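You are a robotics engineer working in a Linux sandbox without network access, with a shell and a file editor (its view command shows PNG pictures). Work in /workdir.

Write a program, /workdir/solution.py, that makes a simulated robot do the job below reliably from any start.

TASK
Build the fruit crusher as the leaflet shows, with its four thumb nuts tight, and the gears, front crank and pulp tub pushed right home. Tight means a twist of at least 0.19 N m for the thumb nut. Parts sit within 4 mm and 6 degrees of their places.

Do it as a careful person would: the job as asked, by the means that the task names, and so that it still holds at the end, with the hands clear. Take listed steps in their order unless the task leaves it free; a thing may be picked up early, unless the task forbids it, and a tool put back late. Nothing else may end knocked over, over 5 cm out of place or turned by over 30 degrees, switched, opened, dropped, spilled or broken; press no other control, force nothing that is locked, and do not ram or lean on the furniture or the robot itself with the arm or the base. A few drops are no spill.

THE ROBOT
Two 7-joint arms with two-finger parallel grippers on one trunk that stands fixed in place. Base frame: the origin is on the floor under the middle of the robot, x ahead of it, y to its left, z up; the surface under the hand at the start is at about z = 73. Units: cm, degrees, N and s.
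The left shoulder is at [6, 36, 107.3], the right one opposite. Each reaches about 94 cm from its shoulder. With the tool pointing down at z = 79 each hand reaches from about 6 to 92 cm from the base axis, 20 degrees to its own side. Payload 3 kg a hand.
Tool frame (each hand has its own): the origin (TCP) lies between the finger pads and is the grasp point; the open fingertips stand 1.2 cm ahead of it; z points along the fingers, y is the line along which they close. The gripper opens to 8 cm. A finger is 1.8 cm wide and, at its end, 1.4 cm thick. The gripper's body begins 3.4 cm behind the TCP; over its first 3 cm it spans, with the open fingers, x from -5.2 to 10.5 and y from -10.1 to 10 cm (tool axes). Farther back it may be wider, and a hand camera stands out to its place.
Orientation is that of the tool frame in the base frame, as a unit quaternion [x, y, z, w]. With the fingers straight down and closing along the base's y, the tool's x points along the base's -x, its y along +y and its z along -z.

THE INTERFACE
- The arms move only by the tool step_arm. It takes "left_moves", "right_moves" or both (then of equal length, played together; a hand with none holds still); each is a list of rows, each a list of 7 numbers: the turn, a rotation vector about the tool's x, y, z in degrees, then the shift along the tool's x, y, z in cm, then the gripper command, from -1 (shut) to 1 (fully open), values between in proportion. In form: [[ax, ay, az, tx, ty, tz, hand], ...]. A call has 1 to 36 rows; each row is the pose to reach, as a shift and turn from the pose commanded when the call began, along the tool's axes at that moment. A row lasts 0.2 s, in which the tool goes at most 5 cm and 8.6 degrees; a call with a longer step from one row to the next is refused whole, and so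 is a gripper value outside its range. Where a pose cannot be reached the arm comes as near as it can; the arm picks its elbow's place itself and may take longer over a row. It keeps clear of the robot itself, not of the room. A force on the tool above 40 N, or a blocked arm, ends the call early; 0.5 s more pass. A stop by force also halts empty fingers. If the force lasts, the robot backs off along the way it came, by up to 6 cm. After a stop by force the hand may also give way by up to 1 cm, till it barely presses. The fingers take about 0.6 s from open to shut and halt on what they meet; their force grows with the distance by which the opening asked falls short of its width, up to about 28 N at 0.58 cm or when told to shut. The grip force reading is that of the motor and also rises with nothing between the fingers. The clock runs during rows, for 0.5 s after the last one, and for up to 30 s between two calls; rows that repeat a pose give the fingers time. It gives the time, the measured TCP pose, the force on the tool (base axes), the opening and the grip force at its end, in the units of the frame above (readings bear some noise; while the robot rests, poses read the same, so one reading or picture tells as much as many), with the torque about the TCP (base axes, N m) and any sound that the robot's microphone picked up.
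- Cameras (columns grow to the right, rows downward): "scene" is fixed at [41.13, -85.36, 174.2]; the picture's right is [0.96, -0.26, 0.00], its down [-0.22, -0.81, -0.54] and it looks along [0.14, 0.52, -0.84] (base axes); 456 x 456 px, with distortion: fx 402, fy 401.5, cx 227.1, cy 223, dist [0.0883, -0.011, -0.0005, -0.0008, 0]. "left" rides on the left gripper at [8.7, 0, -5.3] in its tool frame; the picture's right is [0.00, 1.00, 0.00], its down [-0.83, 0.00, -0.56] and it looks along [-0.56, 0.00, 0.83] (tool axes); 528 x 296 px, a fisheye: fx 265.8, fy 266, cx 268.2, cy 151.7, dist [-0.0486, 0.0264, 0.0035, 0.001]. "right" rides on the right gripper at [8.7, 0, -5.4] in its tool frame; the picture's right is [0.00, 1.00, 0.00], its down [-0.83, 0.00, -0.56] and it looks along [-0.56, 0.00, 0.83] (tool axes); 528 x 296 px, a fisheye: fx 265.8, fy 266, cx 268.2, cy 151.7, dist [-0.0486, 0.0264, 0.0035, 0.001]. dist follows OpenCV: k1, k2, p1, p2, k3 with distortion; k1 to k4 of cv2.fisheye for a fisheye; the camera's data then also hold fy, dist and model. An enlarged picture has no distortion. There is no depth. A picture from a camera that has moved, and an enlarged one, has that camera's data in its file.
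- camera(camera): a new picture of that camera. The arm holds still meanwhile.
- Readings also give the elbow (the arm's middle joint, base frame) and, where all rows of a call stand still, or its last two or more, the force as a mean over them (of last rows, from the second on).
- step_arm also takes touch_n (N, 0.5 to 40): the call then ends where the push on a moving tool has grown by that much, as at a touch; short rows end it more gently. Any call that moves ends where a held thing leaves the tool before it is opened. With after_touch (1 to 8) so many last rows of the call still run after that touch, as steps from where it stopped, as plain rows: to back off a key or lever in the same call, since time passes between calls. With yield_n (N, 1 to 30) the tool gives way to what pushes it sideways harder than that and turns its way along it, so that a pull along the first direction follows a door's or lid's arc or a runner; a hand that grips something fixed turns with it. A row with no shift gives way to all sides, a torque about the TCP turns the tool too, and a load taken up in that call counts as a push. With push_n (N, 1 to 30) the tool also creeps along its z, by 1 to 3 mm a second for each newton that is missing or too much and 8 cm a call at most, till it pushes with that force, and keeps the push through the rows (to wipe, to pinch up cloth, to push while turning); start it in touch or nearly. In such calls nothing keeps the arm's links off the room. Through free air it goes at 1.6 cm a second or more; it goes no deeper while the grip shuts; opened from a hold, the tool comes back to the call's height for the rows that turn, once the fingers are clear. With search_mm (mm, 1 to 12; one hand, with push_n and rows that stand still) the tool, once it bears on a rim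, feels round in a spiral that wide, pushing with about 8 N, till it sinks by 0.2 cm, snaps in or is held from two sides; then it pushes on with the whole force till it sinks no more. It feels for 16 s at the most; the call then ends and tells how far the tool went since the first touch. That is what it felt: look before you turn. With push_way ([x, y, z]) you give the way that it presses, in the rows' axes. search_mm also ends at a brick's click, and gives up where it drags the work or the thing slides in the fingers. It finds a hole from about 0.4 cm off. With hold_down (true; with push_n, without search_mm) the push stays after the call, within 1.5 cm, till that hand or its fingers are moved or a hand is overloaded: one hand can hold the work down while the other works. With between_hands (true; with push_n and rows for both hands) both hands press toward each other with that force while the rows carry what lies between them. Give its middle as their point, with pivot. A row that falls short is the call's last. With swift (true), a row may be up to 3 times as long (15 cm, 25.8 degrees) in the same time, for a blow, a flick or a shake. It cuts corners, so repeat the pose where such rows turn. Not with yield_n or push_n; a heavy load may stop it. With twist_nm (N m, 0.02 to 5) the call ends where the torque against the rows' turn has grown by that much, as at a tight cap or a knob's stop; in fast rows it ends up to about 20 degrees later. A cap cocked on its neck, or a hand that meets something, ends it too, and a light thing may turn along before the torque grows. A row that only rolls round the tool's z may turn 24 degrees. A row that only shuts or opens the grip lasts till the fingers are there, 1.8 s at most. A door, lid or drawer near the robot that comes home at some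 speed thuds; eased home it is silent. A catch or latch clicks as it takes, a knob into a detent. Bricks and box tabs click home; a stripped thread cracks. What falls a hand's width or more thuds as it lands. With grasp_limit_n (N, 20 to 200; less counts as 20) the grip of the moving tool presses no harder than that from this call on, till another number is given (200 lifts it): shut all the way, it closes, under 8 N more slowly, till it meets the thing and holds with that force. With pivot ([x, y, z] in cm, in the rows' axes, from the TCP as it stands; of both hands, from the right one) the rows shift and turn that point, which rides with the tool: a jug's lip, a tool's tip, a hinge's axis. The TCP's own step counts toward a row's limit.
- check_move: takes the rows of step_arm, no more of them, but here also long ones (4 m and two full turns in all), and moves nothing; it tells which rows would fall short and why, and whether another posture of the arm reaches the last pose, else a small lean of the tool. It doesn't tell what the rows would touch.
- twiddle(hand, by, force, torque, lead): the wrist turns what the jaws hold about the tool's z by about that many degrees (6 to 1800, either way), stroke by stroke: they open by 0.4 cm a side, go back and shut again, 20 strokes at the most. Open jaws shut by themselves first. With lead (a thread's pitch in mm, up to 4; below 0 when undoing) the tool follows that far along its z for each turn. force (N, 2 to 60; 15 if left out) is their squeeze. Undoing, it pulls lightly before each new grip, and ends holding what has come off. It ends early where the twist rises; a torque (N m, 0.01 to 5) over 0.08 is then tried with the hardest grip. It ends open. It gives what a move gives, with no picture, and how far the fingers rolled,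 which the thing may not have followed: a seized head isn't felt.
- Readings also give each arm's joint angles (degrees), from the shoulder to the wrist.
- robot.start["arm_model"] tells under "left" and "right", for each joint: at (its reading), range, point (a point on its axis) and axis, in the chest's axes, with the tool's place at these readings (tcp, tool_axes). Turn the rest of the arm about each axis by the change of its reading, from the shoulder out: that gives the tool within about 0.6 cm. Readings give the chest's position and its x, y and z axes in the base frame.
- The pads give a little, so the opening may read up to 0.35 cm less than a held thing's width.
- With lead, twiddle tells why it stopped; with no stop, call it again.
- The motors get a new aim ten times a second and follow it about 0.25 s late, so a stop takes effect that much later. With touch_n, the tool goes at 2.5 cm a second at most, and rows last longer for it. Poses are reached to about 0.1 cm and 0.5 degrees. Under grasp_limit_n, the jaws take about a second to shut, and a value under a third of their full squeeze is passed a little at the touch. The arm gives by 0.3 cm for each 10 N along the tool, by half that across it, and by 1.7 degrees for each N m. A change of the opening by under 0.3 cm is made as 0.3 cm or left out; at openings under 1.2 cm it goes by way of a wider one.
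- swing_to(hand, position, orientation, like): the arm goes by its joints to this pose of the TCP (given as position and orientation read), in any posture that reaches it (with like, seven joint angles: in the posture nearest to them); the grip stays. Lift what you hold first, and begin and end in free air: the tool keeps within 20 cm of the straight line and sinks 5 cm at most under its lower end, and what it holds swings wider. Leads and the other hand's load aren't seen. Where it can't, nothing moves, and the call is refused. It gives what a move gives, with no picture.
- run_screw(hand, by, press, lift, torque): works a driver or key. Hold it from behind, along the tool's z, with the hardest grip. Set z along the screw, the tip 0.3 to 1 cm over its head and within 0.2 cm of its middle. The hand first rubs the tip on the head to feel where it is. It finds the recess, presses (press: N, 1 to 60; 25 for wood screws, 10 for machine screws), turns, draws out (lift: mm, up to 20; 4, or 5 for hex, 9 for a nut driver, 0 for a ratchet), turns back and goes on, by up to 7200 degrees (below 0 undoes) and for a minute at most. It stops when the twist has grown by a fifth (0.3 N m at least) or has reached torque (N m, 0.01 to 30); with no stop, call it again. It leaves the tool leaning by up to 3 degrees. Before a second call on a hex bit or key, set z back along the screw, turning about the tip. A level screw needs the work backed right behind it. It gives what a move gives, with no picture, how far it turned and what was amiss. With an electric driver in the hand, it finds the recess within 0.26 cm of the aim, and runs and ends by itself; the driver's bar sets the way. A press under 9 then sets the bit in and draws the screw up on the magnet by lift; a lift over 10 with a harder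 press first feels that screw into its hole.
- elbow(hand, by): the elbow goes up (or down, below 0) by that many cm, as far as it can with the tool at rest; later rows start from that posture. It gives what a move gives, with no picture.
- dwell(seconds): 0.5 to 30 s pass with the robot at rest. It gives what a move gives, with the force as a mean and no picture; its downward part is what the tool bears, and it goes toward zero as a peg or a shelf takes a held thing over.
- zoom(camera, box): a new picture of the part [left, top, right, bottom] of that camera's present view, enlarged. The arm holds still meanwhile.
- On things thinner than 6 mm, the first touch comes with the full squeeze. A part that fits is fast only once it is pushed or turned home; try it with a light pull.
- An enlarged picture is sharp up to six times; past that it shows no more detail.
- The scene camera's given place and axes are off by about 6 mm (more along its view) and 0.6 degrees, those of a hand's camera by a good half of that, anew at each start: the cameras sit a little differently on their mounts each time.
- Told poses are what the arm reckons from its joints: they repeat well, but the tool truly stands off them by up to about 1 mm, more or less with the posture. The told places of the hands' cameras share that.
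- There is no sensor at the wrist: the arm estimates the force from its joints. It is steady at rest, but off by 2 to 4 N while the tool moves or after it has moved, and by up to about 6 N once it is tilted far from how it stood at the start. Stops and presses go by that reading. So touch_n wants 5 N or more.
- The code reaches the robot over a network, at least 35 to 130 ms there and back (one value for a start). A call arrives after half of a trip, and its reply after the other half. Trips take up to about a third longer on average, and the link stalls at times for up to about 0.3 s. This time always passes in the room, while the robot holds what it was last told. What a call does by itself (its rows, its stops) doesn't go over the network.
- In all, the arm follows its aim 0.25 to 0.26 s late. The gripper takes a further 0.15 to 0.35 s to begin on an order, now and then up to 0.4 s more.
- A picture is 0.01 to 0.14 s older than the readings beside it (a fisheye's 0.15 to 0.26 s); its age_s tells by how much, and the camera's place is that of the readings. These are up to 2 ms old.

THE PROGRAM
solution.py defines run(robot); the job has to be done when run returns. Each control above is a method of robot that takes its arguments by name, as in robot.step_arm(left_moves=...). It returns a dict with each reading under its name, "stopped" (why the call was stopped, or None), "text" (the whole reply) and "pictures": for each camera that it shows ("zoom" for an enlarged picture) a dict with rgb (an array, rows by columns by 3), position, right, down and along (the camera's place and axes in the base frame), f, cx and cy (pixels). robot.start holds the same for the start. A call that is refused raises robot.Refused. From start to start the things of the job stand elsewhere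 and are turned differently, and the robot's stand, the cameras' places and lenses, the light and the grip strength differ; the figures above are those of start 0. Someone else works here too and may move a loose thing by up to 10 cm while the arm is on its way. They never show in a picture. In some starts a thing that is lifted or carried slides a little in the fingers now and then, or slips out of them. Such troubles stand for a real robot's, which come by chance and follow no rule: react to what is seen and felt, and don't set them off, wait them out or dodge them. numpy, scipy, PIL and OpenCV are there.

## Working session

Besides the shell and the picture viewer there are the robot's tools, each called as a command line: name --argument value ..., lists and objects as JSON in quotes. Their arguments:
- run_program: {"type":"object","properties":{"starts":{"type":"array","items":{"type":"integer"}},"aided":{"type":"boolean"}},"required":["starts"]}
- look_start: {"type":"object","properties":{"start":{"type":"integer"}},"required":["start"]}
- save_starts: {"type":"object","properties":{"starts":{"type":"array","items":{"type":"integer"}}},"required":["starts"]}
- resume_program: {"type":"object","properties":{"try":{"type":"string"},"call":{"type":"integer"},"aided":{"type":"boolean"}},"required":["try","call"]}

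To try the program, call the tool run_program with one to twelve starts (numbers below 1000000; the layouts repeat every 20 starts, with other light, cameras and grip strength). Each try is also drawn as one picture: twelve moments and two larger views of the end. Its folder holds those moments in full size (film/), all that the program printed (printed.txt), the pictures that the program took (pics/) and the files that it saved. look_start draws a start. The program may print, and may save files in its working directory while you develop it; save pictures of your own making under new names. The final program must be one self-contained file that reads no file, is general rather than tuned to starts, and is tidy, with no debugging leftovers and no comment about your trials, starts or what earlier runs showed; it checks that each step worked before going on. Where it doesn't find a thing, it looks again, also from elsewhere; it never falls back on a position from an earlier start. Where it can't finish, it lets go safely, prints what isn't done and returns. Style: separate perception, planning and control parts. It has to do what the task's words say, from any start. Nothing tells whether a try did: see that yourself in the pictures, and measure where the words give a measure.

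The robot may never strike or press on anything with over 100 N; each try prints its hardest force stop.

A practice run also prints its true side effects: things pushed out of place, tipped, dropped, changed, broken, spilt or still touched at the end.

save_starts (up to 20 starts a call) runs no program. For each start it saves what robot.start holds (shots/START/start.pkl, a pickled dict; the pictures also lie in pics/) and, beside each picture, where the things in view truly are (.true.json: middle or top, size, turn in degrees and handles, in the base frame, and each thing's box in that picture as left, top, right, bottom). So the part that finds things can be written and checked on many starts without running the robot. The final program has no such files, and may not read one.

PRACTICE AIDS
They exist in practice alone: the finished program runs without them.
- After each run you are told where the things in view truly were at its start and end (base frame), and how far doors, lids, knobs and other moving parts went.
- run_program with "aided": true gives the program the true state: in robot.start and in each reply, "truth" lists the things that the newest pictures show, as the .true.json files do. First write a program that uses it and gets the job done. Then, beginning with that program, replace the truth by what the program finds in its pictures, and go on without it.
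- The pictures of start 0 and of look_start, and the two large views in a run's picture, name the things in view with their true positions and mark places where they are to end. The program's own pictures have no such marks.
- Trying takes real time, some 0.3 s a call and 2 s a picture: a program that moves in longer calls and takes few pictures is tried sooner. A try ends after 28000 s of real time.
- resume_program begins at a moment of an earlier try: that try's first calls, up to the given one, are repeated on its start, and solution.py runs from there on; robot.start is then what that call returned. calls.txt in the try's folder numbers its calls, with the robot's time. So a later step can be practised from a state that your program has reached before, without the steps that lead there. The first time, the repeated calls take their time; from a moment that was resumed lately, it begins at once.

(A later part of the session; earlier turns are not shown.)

View /workdir/view/a.png

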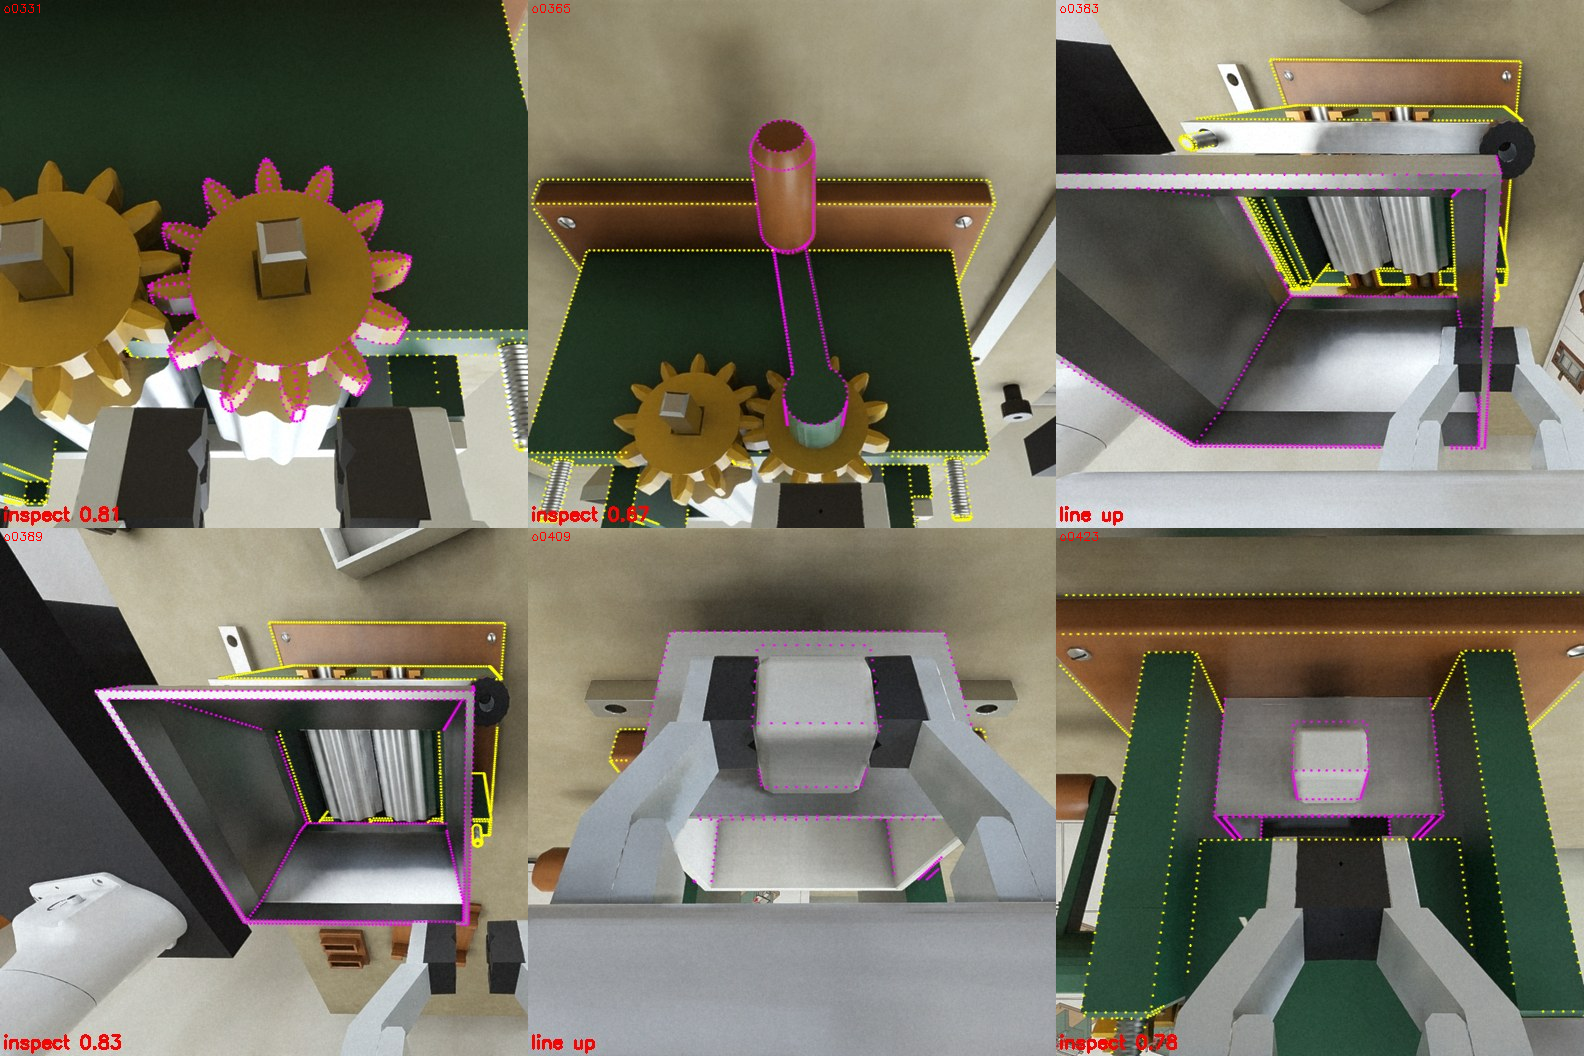

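run_program --starts '[100,101,102,103,104,105,106,107,108,109]' --aided true

```text
start 100: the program ran to its end; ended at 97 s after 71 calls; force stops 0; side effects: none; picture: runs/024_start100/film.png
truly, at the start (base frame, cm): bearing block middle [42.2, 27.6, 74.3], turned 67.0 degrees; bearing block middle [51.3, 22.9, 74.3], turned -176.0 degrees; bearing block middle [47.3, -6.3, 74.3], turned 145.0 degrees; bearing block middle [74.0, -0.1, 74.3], turned 179.0 degrees; fluted roller middle [58.4, -55.7, 76.6], turned -1.0 degrees; gear middle [45.8, -59.0, 77.1], turned 3.0 degrees; keeper bar middle [35.3, 8.6, 73.5], turned -177.0 degrees; fluted roller middle [66.7, -55.8, 76.6], turned 179.0 degrees; gear middle [46.1, -64.4, 77.1], turned 3.0 degrees; keeper bar middle [42.0, -20.6, 73.5], turned -21.0 degrees; crank middle [46.1, -41.6, 74.1], turned 19.0 degrees; hopper middle [75.1, 26.7, 76.9], turned 54.0 degrees; pulp tub middle [61.3, -0.1, 75.5], turned -124.0 degrees; thumb nut middle [40.5, 19.7, 74.6], turned -157.0 degrees; thumb nut middle [46.3, 17.7, 74.6], turned -70.0 degrees; thumb nut middle [42.2, 7.2, 74.6], turned -112.0 degrees
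truly, at the end (base frame, cm): bearing block middle [42.2, 27.6, 74.3], turned 67.0 degrees; bearing block middle [51.3, 22.9, 74.3], turned -176.0 degrees; bearing block middle [47.3, -6.3, 74.3], turned 145.0 degrees; bearing block middle [74.0, -0.1, 74.3], turned 179.0 degrees; fluted roller middle [58.4, -55.7, 76.6], turned -1.0 degrees; gear middle [45.8, -59.0, 77.1], turned 3.0 degrees; keeper bar middle [35.3, 8.6, 73.5], turned -177.0 degrees; fluted roller middle [66.7, -55.8, 76.6], turned 179.0 degrees; gear middle [46.1, -64.4, 77.1], turned 3.0 degrees; keeper bar middle [42.0, -20.6, 73.5], turned -21.0 degrees; crank middle [46.1, -41.6, 74.1], turned 19.0 degrees; hopper middle [75.1, 26.7, 76.9], turned 54.0 degrees; pulp tub middle [61.3, -0.1, 75.5], turned -124.0 degrees; thumb nut middle [40.5, 19.7, 74.6], turned -157.0 degrees; thumb nut middle [46.3, 17.7, 74.6], turned -70.0 degrees; thumb nut middle [42.2, 7.2, 74.6], turned -112.0 degrees

start 101: the program ran to its end; ended at 107 s after 71 calls; force stops 0; side effects: none; picture: runs/024_start101/film.png
truly, at the start (base frame, cm): bearing block middle [48.2, 6.5, 74.3], turned -52.0 degrees; bearing block middle [57.3, 5.5, 74.3], turned -2.0 degrees; bearing block middle [40.0, -7.6, 74.3], turned 64.0 degrees; bearing block middle [51.2, 17.3, 74.3], turned 144.0 degrees; fluted roller middle [60.7, -46.7, 76.6], turned -10.0 degrees; gear middle [46.7, -55.8, 77.1], turned -15.0 degrees; keeper bar middle [45.1, -28.9, 73.5], turned 107.0 degrees; fluted roller middle [68.9, -48.2, 76.6], turned 170.0 degrees; gear middle [45.3, -61.0, 77.1], turned -15.0 degrees; keeper bar middle [37.8, -43.9, 73.5], turned 178.0 degrees; crank middle [49.7, -46.1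, 74.1], turned 8.0 degrees; hopper middle [68.3, 26.1, 76.9], turned -127.0 degrees; pulp tub middle [72.2, 4.6, 75.5], turned -98.0 degrees; thumb nut middle [48.6, 25.8, 74.6], turned 144.0 degrees; thumb nut middle [54.7, 26.5, 74.6], turned -101.0 degrees; thumb nut middle [42.5, 14.6, 74.6], turned 112.0 degrees
truly, at the end (base frame, cm): bearing block middle [48.2, 6.5, 74.3], turned -52.0 degrees; bearing block middle [57.3, 5.5, 74.3], turned -2.0 degrees; bearing block middle [40.0, -7.6, 74.3], turned 64.0 degrees; bearing block middle [51.2, 17.3, 74.3], turned 144.0 degrees; fluted roller middle [60.7, -46.7, 76.6], turned -10.0 degrees; gear middle [46.7, -55.8, 77.1], turned -15.0 degrees; keeper bar middle [45.1, -28.9, 73.5], turned 107.0 degrees; fluted roller middle [68.9, -48.2, 76.6], turned 170.0 degrees; gear middle [45.3, -61.0, 77.1], turned -15.0 degrees; keeper bar middle [37.8, -43.9, 73.5], turned 178.0 degrees; crank middle [49.7, -46.1, 74.1], turned 8.0 degrees; hopper middle [68.3, 26.1, 76.9], turned -127.0 degrees; pulp tub middle [72.2, 4.6, 75.5], turned -98.0 degrees; thumb nut middle [48.6, 25.8, 74.6], turned 144.0 degrees; thumb nut middle [54.7, 26.5, 74.6], turned -101.0 degrees; thumb nut middle [42.5, 14.6, 74.6], turned 112.0 degrees

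start 102: the program ran to its end; ended at 101 s after 73 calls; force stops 0; side effects: none; picture: runs/024_start102/film.png
truly, at the start (base frame, cm): bearing block middle [36.8, 22.4, 74.3], turned 168.0 degrees; bearing block middle [33.6, 31.0, 74.3], turned 153.0 degrees; bearing block middle [32.6, 14.0, 74.3], turned 113.0 degrees; bearing block middle [46.3, 2.4, 74.3], turned 129.0 degrees; fluted roller middle [44.3, -34.1, 76.6], turned -10.0 degrees; gear middle [42.1, -51.2, 77.1], turned -10.0 degrees; keeper bar middle [24.5, -9.2, 73.5], turned -175.0 degrees; fluted roller middle [52.6, -35.6, 76.6], turned 170.0 degrees; gear middle [41.2, -56.5, 77.1], turned -10.0 degrees; keeper bar middle [29.7, -10.2, 73.5], turned -7.0 degrees; crank middle [31.6, -39.3, 74.1], turned 15.0 degrees; hopper middle [49.3, 38.4, 76.9], turned -178.0 degrees; pulp tub middle [54.6, 11.4, 75.5], turned -91.0 degrees; thumb nut middle [25.2, 29.0, 74.6], turned 177.0 degrees; thumb nut middle [26.1, 22.3, 74.6], turned 86.0 degrees; thumb nut middle [35.9, 5.8, 74.6], turned -10.0 degrees
truly, at the end (base frame, cm): bearing block middle [36.8, 22.4, 74.3], turned 168.0 degrees; bearing block middle [33.6, 31.0, 74.3], turned 153.0 degrees; bearing block middle [32.6, 14.0, 74.3], turned 113.0 degrees; bearing block middle [46.3, 2.4, 74.3], turned 129.0 degrees; fluted roller middle [44.3, -34.1, 76.6], turned -10.0 degrees; gear middle [42.1, -51.2, 77.1], turned -10.0 degrees; keeper bar middle [24.5, -9.2, 73.5], turned -175.0 degrees; fluted roller middle [52.6, -35.6, 76.6], turned 170.0 degrees; gear middle [41.2, -56.5, 77.1], turned -10.0 degrees; keeper bar middle [29.7, -10.2, 73.5], turned -7.0 degrees; crank middle [31.6, -39.3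, 74.1], turned 15.0 degrees; hopper middle [49.3, 38.4, 76.9], turned -178.0 degrees; pulp tub middle [54.6, 11.4, 75.5], turned -91.0 degrees; thumb nut middle [25.2, 29.0, 74.6], turned 177.0 degrees; thumb nut middle [26.1, 22.3, 74.6], turned 86.0 degrees; thumb nut middle [35.9, 5.8, 74.6], turned -10.0 degrees

start 103: the program ran to its end; ended at 99 s after 72 calls; force stops 0; side effects: none; picture: runs/024_start103/film.png
truly, at the start (base frame, cm): bearing block middle [59.2, 22.9, 74.3], turned 67.0 degrees; bearing block middle [36.6, 13.3, 74.3], turned -50.0 degrees; bearing block middle [77.5, 17.6, 74.3], turned 11.0 degrees; bearing block middle [59.5, 2.5, 74.3], turned -143.0 degrees; fluted roller middle [56.1, -39.7, 76.6], turned 1.0 degrees; gear middle [42.6, -43.2, 77.1], turned -15.0 degrees; keeper bar middle [39.9, -4.4, 73.5], turned -17.0 degrees; fluted roller middle [64.5, -39.6, 76.6], turned -179.0 degrees; gear middle [41.2, -48.4, 77.1], turned -15.0 degrees; keeper bar middle [44.1, -24.0, 73.5], turned -108.0 degrees; crank middle [42.5, -33.9, 74.1], turned 8.0 degrees; hopper middle [75.2, 34.6, 76.9], turned 13.0 degrees; pulp tub middle [64.4, 10.9, 75.5], turned -87.0 degrees; thumb nut middle [52.2, 29.4, 74.6], turned 1.0 degrees; thumb nut middle [43.4, 26.7, 74.6], turned -14.0 degrees; thumb nut middle [48.2, 17.7, 74.6], turned -114.0 degrees
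truly, at the end (base frame, cm): bearing block middle [59.2, 22.9, 74.3], turned 67.0 degrees; bearing block middle [36.6, 13.3, 74.3], turned -50.0 degrees; bearing block middle [77.5, 17.6, 74.3], turned 11.0 degrees; bearing block middle [59.5, 2.5, 74.3], turned -143.0 degrees; fluted roller middle [56.1, -39.7, 76.6], turned 1.0 degrees; gear middle [42.6, -43.2, 77.1], turned -15.0 degrees; keeper bar middle [39.9, -4.4, 73.5], turned -17.0 degrees; fluted roller middle [64.5, -39.6, 76.6], turned -179.0 degrees; gear middle [41.2, -48.4, 77.1], turned -15.0 degrees; keeper bar middle [44.1, -24.0, 73.5], turned -108.0 degrees; crank middle [42.5, -33.9, 74.1], turned 8.0 degrees; hopper middle [75.2, 34.6, 76.9], turned 13.0 degrees; pulp tub middle [64.4, 10.9, 75.5], turned -87.0 degrees; thumb nut middle [52.2, 29.4, 74.6], turned 1.0 degrees; thumb nut middle [43.4, 26.7, 74.6], turned -14.0 degrees; thumb nut middle [48.2, 17.7, 74.6], turned -114.0 degrees

start 104: the program ran to its end; ended at 96 s after 71 calls; force stops 0; side effects: none; picture: runs/024_start104/film.png
truly, at the start (base frame, cm): bearing block middle [37.3, 7.4, 74.3], turned 177.0 degrees; bearing block middle [56.3, 18.0, 74.3], turned 141.0 degrees; bearing block middle [49.8, 18.3, 74.3], turned -130.0 degrees; bearing block middle [55.3, 4.9, 74.3], turned -123.0 degrees; fluted roller middle [58.3, -49.8, 76.6], turned 10.0 degrees; gear middle [47.3, -52.3, 77.1], turned -1.0 degrees; keeper bar middle [41.2, -12.1, 73.5], turned 23.0 degrees; fluted roller middle [66.6, -48.4, 76.6], turned -170.0 degrees; gear middle [47.2, -57.7, 77.1], turned -1.0 degrees; keeper bar middle [50.2, -30.2, 73.5], turned 78.0 degrees; crank middle [42.9, -40.1,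 74.1], turned 0.0 degrees; hopper middle [55.1, 33.0, 76.9], turned -111.0 degrees; pulp tub middle [69.5, 4.6, 75.5], turned -104.0 degrees; thumb nut middle [41.6, 23.0, 74.6], turned -38.0 degrees; thumb nut middle [44.7, 18.2, 74.6], turned -88.0 degrees; thumb nut middle [39.9, 12.7, 74.6], turned 161.0 degrees
truly, at the end (base frame, cm): bearing block middle [37.3, 7.4, 74.3], turned 177.0 degrees; bearing block middle [56.3, 18.0, 74.3], turned 141.0 degrees; bearing block middle [49.8, 18.3, 74.3], turned -130.0 degrees; bearing block middle [55.3, 4.9, 74.3], turned -123.0 degrees; fluted roller middle [58.3, -49.8, 76.6], turned 10.0 degrees; gear middle [47.3, -52.3, 77.1], turned -1.0 degrees; keeper bar middle [41.2, -12.1, 73.5], turned 23.0 degrees; fluted roller middle [66.6, -48.4, 76.6], turned -170.0 degrees; gear middle [47.2, -57.7, 77.1], turned -1.0 degrees; keeper bar middle [50.2, -30.2, 73.5], turned 78.0 degrees; crank middle [42.9, -40.1, 74.1], turned 0.0 degrees; hopper middle [55.1, 33.0, 76.9], turned -111.0 degrees; pulp tub middle [69.5, 4.6, 75.5], turned -104.0 degrees; thumb nut middle [41.6, 23.0, 74.6], turned -38.0 degrees; thumb nut middle [44.7, 18.2, 74.6], turned -88.0 degrees; thumb nut middle [39.9, 12.7, 74.6], turned 161.0 degrees

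start 105: the program ran to its end; ended at 104 s after 72 calls; force stops 0; side effects: none; picture: runs/024_start105/film.png
truly, at the start (base frame, cm): bearing block middle [56.1, 17.1, 74.3], turned -124.0 degrees; bearing block middle [46.8, 22.7, 74.3], turned 125.0 degrees; bearing block middle [40.3, -16.4, 74.3], turned 150.0 degrees; bearing block middle [43.2, 7.4, 74.3], turned 9.0 degrees; fluted roller middle [55.4, -51.7, 76.6], turned 13.0 degrees; gear middle [37.0, -51.0, 77.1], turned -6.0 degrees; keeper bar middle [34.3, -16.2, 73.5], turned -6.0 degrees; fluted roller middle [63.5, -49.9, 76.6], turned -167.0 degrees; gear middle [36.5, -56.4, 77.1], turned -6.0 degrees; keeper bar middle [50.4, -30.6, 73.5], turned -96.0 degrees; crank middle [41.1, -40.8, 74.1], turned 10.0 degrees; hopper middle [63.4, 33.3, 76.9], turned -79.0 degrees; pulp tub middle [61.3, 2.4, 75.5], turned -91.0 degrees; thumb nut middle [43.5, 15.8, 74.6], turned -78.0 degrees; thumb nut middle [39.7, 21.2, 74.6], turned 17.0 degrees; thumb nut middle [38.6, 15.3, 74.6], turned -92.0 degrees
truly, at the end (base frame, cm): bearing block middle [56.1, 17.1, 74.3], turned -124.0 degrees; bearing block middle [46.8, 22.7, 74.3], turned 125.0 degrees; bearing block middle [40.3, -16.4, 74.3], turned 150.0 degrees; bearing block middle [43.2, 7.4, 74.3], turned 9.0 degrees; fluted roller middle [55.4, -51.7, 76.6], turned 13.0 degrees; gear middle [37.0, -51.0, 77.1], turned -6.0 degrees; keeper bar middle [34.3, -16.2, 73.5], turned -6.0 degrees; fluted roller middle [63.5, -49.9, 76.6], turned -167.0 degrees; gear middle [36.5, -56.4, 77.1], turned -6.0 degrees; keeper bar middle [50.4, -30.6, 73.5], turned -96.0 degrees; crank middle [41.1, -40.8,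 74.1], turned 10.0 degrees; hopper middle [63.4, 33.3, 76.9], turned -79.0 degrees; pulp tub middle [61.3, 2.4, 75.5], turned -91.0 degrees; thumb nut middle [43.5, 15.8, 74.6], turned -78.0 degrees; thumb nut middle [39.7, 21.2, 74.6], turned 17.0 degrees; thumb nut middle [38.6, 15.3, 74.6], turned -92.0 degrees

start 106: the program ran to its end; ended at 98 s after 71 calls; force stops 0; side effects: none; picture: runs/024_start106/film.png
truly, at the start (base frame, cm): bearing block middle [58.7, 13.2, 74.3], turned 118.0 degrees; bearing block middle [56.9, -0.2, 74.3], turned -1.0 degrees; bearing block middle [54.2, 6.5, 74.3], turned 158.0 degrees; bearing block middle [52.6, 35.0, 74.3], turned -97.0 degrees; fluted roller middle [63.3, -45.4, 76.6], turned 2.0 degrees; gear middle [52.7, -53.3, 77.1], turned 5.0 degrees; keeper bar middle [42.1, -19.0, 73.5], turned 2.0 degrees; fluted roller middle [71.7, -45.1, 76.6], turned -178.0 degrees; gear middle [53.2, -58.7, 77.1], turned 5.0 degrees; keeper bar middle [47.4, -16.3, 73.5], turned -4.0 degrees; crank middle [50.6, -33.7, 74.1], turned 9.0 degrees; hopper middle [78.9, 26.2, 76.9], turned -167.0 degrees; pulp tub middle [73.3, 6.9, 75.5], turned -176.0 degrees; thumb nut middle [59.4, 20.5, 74.6], turned 10.0 degrees; thumb nut middle [46.7, 23.4, 74.6], turned -65.0 degrees; thumb nut middle [48.8, 11.0, 74.6], turned -63.0 degrees
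truly, at the end (base frame, cm): bearing block middle [58.7, 13.2, 74.3], turned 118.0 degrees; bearing block middle [56.9, -0.2, 74.3], turned -1.0 degrees; bearing block middle [54.2, 6.5, 74.3], turned 158.0 degrees; bearing block middle [52.6, 35.0, 74.3], turned -97.0 degrees; fluted roller middle [63.3, -45.4, 76.6], turned 2.0 degrees; gear middle [52.7, -53.3, 77.1], turned 5.0 degrees; keeper bar middle [42.1, -19.0, 73.5], turned 2.0 degrees; fluted roller middle [71.7, -45.1, 76.6], turned -178.0 degrees; gear middle [53.2, -58.7, 77.1], turned 5.0 degrees; keeper bar middle [47.4, -16.3, 73.5], turned -4.0 degrees; crank middle [50.6, -33.7, 74.1], turned 9.0 degrees; hopper middle [78.9, 26.2, 76.9], turned -167.0 degrees; pulp tub middle [73.3, 6.9, 75.5], turned -176.0 degrees; thumb nut middle [59.4, 20.5, 74.6], turned 10.0 degrees; thumb nut middle [46.7, 23.4, 74.6], turned -65.0 degrees; thumb nut middle [48.8, 11.0, 74.6], turned -63.0 degrees

start 107: the program ran to its end; ended at 98 s after 72 calls; force stops 0; side effects: none; picture: runs/024_start107/film.png
truly, at the start (base frame, cm): bearing block middle [46.4, 28.6, 74.3], turned 60.0 degrees; bearing block middle [35.9, 35.9, 74.3], turned 144.0 degrees; bearing block middle [34.2, -3.1, 74.3], turned -7.0 degrees; bearing block middle [67.7, 7.8, 74.3], turned 34.0 degrees; fluted roller middle [49.5, -44.2, 76.6], turned 5.0 degrees; gear middle [37.6, -44.7, 77.1], turned 8.0 degrees; keeper bar middle [27.7, -11.4, 73.5], turned 16.0 degrees; fluted roller middle [57.8, -43.6, 76.6], turned -175.0 degrees; gear middle [38.3, -50.1, 77.1], turned 8.0 degrees; keeper bar middle [54.3, -26.4, 73.5], turned -101.0 degrees; crank middle [35.6, -30.7, 74.1], turned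 -3.0 degrees; hopper middle [67.3, 29.6, 76.9], turned 157.0 degrees; pulp tub middle [47.3, 10.1, 75.5], turned -112.0 degrees; thumb nut middle [42.3, 37.5, 74.6], turned -79.0 degrees; thumb nut middle [36.2, 22.9, 74.6], turned -84.0 degrees; thumb nut middle [31.4, 21.9, 74.6], turned 78.0 degrees
truly, at the end (base frame, cm): bearing block middle [46.4, 28.6, 74.3], turned 60.0 degrees; bearing block middle [35.9, 35.9, 74.3], turned 144.0 degrees; bearing block middle [34.2, -3.1, 74.3], turned -7.0 degrees; bearing block middle [67.7, 7.8, 74.3], turned 34.0 degrees; fluted roller middle [49.5, -44.2, 76.6], turned 5.0 degrees; gear middle [37.6, -44.7, 77.1], turned 8.0 degrees; keeper bar middle [27.7, -11.4, 73.5], turned 16.0 degrees; fluted roller middle [57.8, -43.6, 76.6], turned -175.0 degrees; gear middle [38.3, -50.1, 77.1], turned 8.0 degrees; keeper bar middle [54.3, -26.4, 73.5], turned -101.0 degrees; crank middle [35.6, -30.7, 74.1], turned -3.0 degrees; hopper middle [67.3, 29.6, 76.9], turned 157.0 degrees; pulp tub middle [47.3, 10.1, 75.5], turned -112.0 degrees; thumb nut middle [42.3, 37.5, 74.6], turned -79.0 degrees; thumb nut middle [36.2, 22.9, 74.6], turned -84.0 degrees; thumb nut middle [31.4, 21.9, 74.6], turned 78.0 degrees

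start 108: the program ran to its end; ended at 104 s after 73 calls; force stops 0; side effects: none; picture: runs/024_start108/film.png
truly, at the start (base frame, cm): bearing block middle [49.1, 37.2, 74.3], turned 121.0 degrees; bearing block middle [45.7, 22.5, 74.3], turned -132.0 degrees; bearing block middle [30.6, 1.1, 74.3], turned -174.0 degrees; bearing block middle [42.4, 11.4, 74.3], turned 41.0 degrees; fluted roller middle [52.5, -40.1, 76.6], turned -9.0 degrees; gear middle [39.6, -43.6, 77.1], turned -1.0 degrees; keeper bar middle [35.2, -2.8, 73.5], turned -5.0 degrees; fluted roller middle [60.7, -41.4, 76.6], turned 171.0 degrees; gear middle [39.4, -49.0, 77.1], turned -1.0 degrees; keeper bar middle [39.5, -5.0, 73.5], turned 0.0 degrees; crank middle [50.3, -23.2, 74.1], turned 20.0 degrees; hopper middle [72.9, 34.3, 76.9], turned -160.0 degrees; pulp tub middle [58.8, 14.7, 75.5], turned 108.0 degrees; thumb nut middle [34.1, 34.0, 74.6], turned -86.0 degrees; thumb nut middle [32.5, 28.1, 74.6], turned -77.0 degrees; thumb nut middle [43.9, 29.4, 74.6], turned -90.0 degrees
truly, at the end (base frame, cm): bearing block middle [49.1, 37.2, 74.3], turned 121.0 degrees; bearing block middle [45.7, 22.5, 74.3], turned -132.0 degrees; bearing block middle [30.6, 1.1, 74.3], turned -174.0 degrees; bearing block middle [42.4, 11.4, 74.3], turned 41.0 degrees; fluted roller middle [52.5, -40.1, 76.6], turned -9.0 degrees; gear middle [39.6, -43.6, 77.1], turned -1.0 degrees; keeper bar middle [35.2, -2.8, 73.5], turned -5.0 degrees; fluted roller middle [60.7, -41.4, 76.6], turned 171.0 degrees; gear middle [39.4, -49.0, 77.1], turned -1.0 degrees; keeper bar middle [39.5, -5.0, 73.5], turned 0.0 degrees; crank middle [50.3, -23.2, 74.1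], turned 20.0 degrees; hopper middle [72.9, 34.3, 76.9], turned -160.0 degrees; pulp tub middle [58.8, 14.7, 75.5], turned 108.0 degrees; thumb nut middle [34.1, 34.0, 74.6], turned -86.0 degrees; thumb nut middle [32.5, 28.1, 74.6], turned -77.0 degrees; thumb nut middle [43.9, 29.4, 74.6], turned -90.0 degrees

start 109: the program ran to its end; ended at 95 s after 70 calls; force stops 0; side effects: none; picture: runs/024_start109/film.png
truly, at the start (base frame, cm): bearing block middle [51.4, 19.3, 74.3], turned -52.0 degrees; bearing block middle [47.3, 45.9, 74.3], turned 57.0 degrees; bearing block middle [32.6, 40.1, 74.3], turned -47.0 degrees; bearing block middle [33.6, -12.9, 74.3], turned -15.0 degrees; fluted roller middle [54.9, -35.1, 76.6], turned -14.0 degrees; gear middle [36.9, -41.8, 77.1], turned -10.0 degrees; keeper bar middle [31.3, 1.7, 73.5], turned -6.0 degrees; fluted roller middle [63.0, -37.2, 76.6], turned 166.0 degrees; gear middle [35.9, -47.1, 77.1], turned -10.0 degrees; keeper bar middle [50.5, -18.9, 73.5], turned 72.0 degrees; crank middle [38.7, -30.8, 74.1], turned 4.0 degrees; hopper middle [62.5, 37.8, 76.9], turned 41.0 degrees; pulp tub middle [67.5, 16.9, 75.5], turned -90.0 degrees; thumb nut middle [38.3, 39.1, 74.6], turned -91.0 degrees; thumb nut middle [41.2, 15.7, 74.6], turned 169.0 degrees; thumb nut middle [47.3, 12.1, 74.6], turned -99.0 degrees
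truly, at the end (base frame, cm): bearing block middle [51.4, 19.3, 74.3], turned -52.0 degrees; bearing block middle [47.3, 45.9, 74.3], turned 57.0 degrees; bearing block middle [32.6, 40.1, 74.3], turned -47.0 degrees; bearing block middle [33.6, -12.9, 74.3], turned -15.0 degrees; fluted roller middle [54.9, -35.1, 76.6], turned -14.0 degrees; gear middle [36.9, -41.8, 77.1], turned -10.0 degrees; keeper bar middle [31.3, 1.7, 73.5], turned -6.0 degrees; fluted roller middle [63.0, -37.2, 76.6], turned 166.0 degrees; gear middle [35.9, -47.1, 77.1], turned -10.0 degrees; keeper bar middle [50.5, -18.9, 73.5], turned 72.0 degrees; crank middle [38.7, -30.8, 74.1], turned 4.0 degrees; hopper middle [62.5, 37.8, 76.9], turned 41.0 degrees; pulp tub middle [67.5, 16.9, 75.5], turned -90.0 degrees; thumb nut middle [38.3, 39.1, 74.6], turned -91.0 degrees; thumb nut middle [41.2, 15.7, 74.6], turned 169.0 degrees; thumb nut middle [47.3, 12.1, 74.6], turned -99.0 degrees
```

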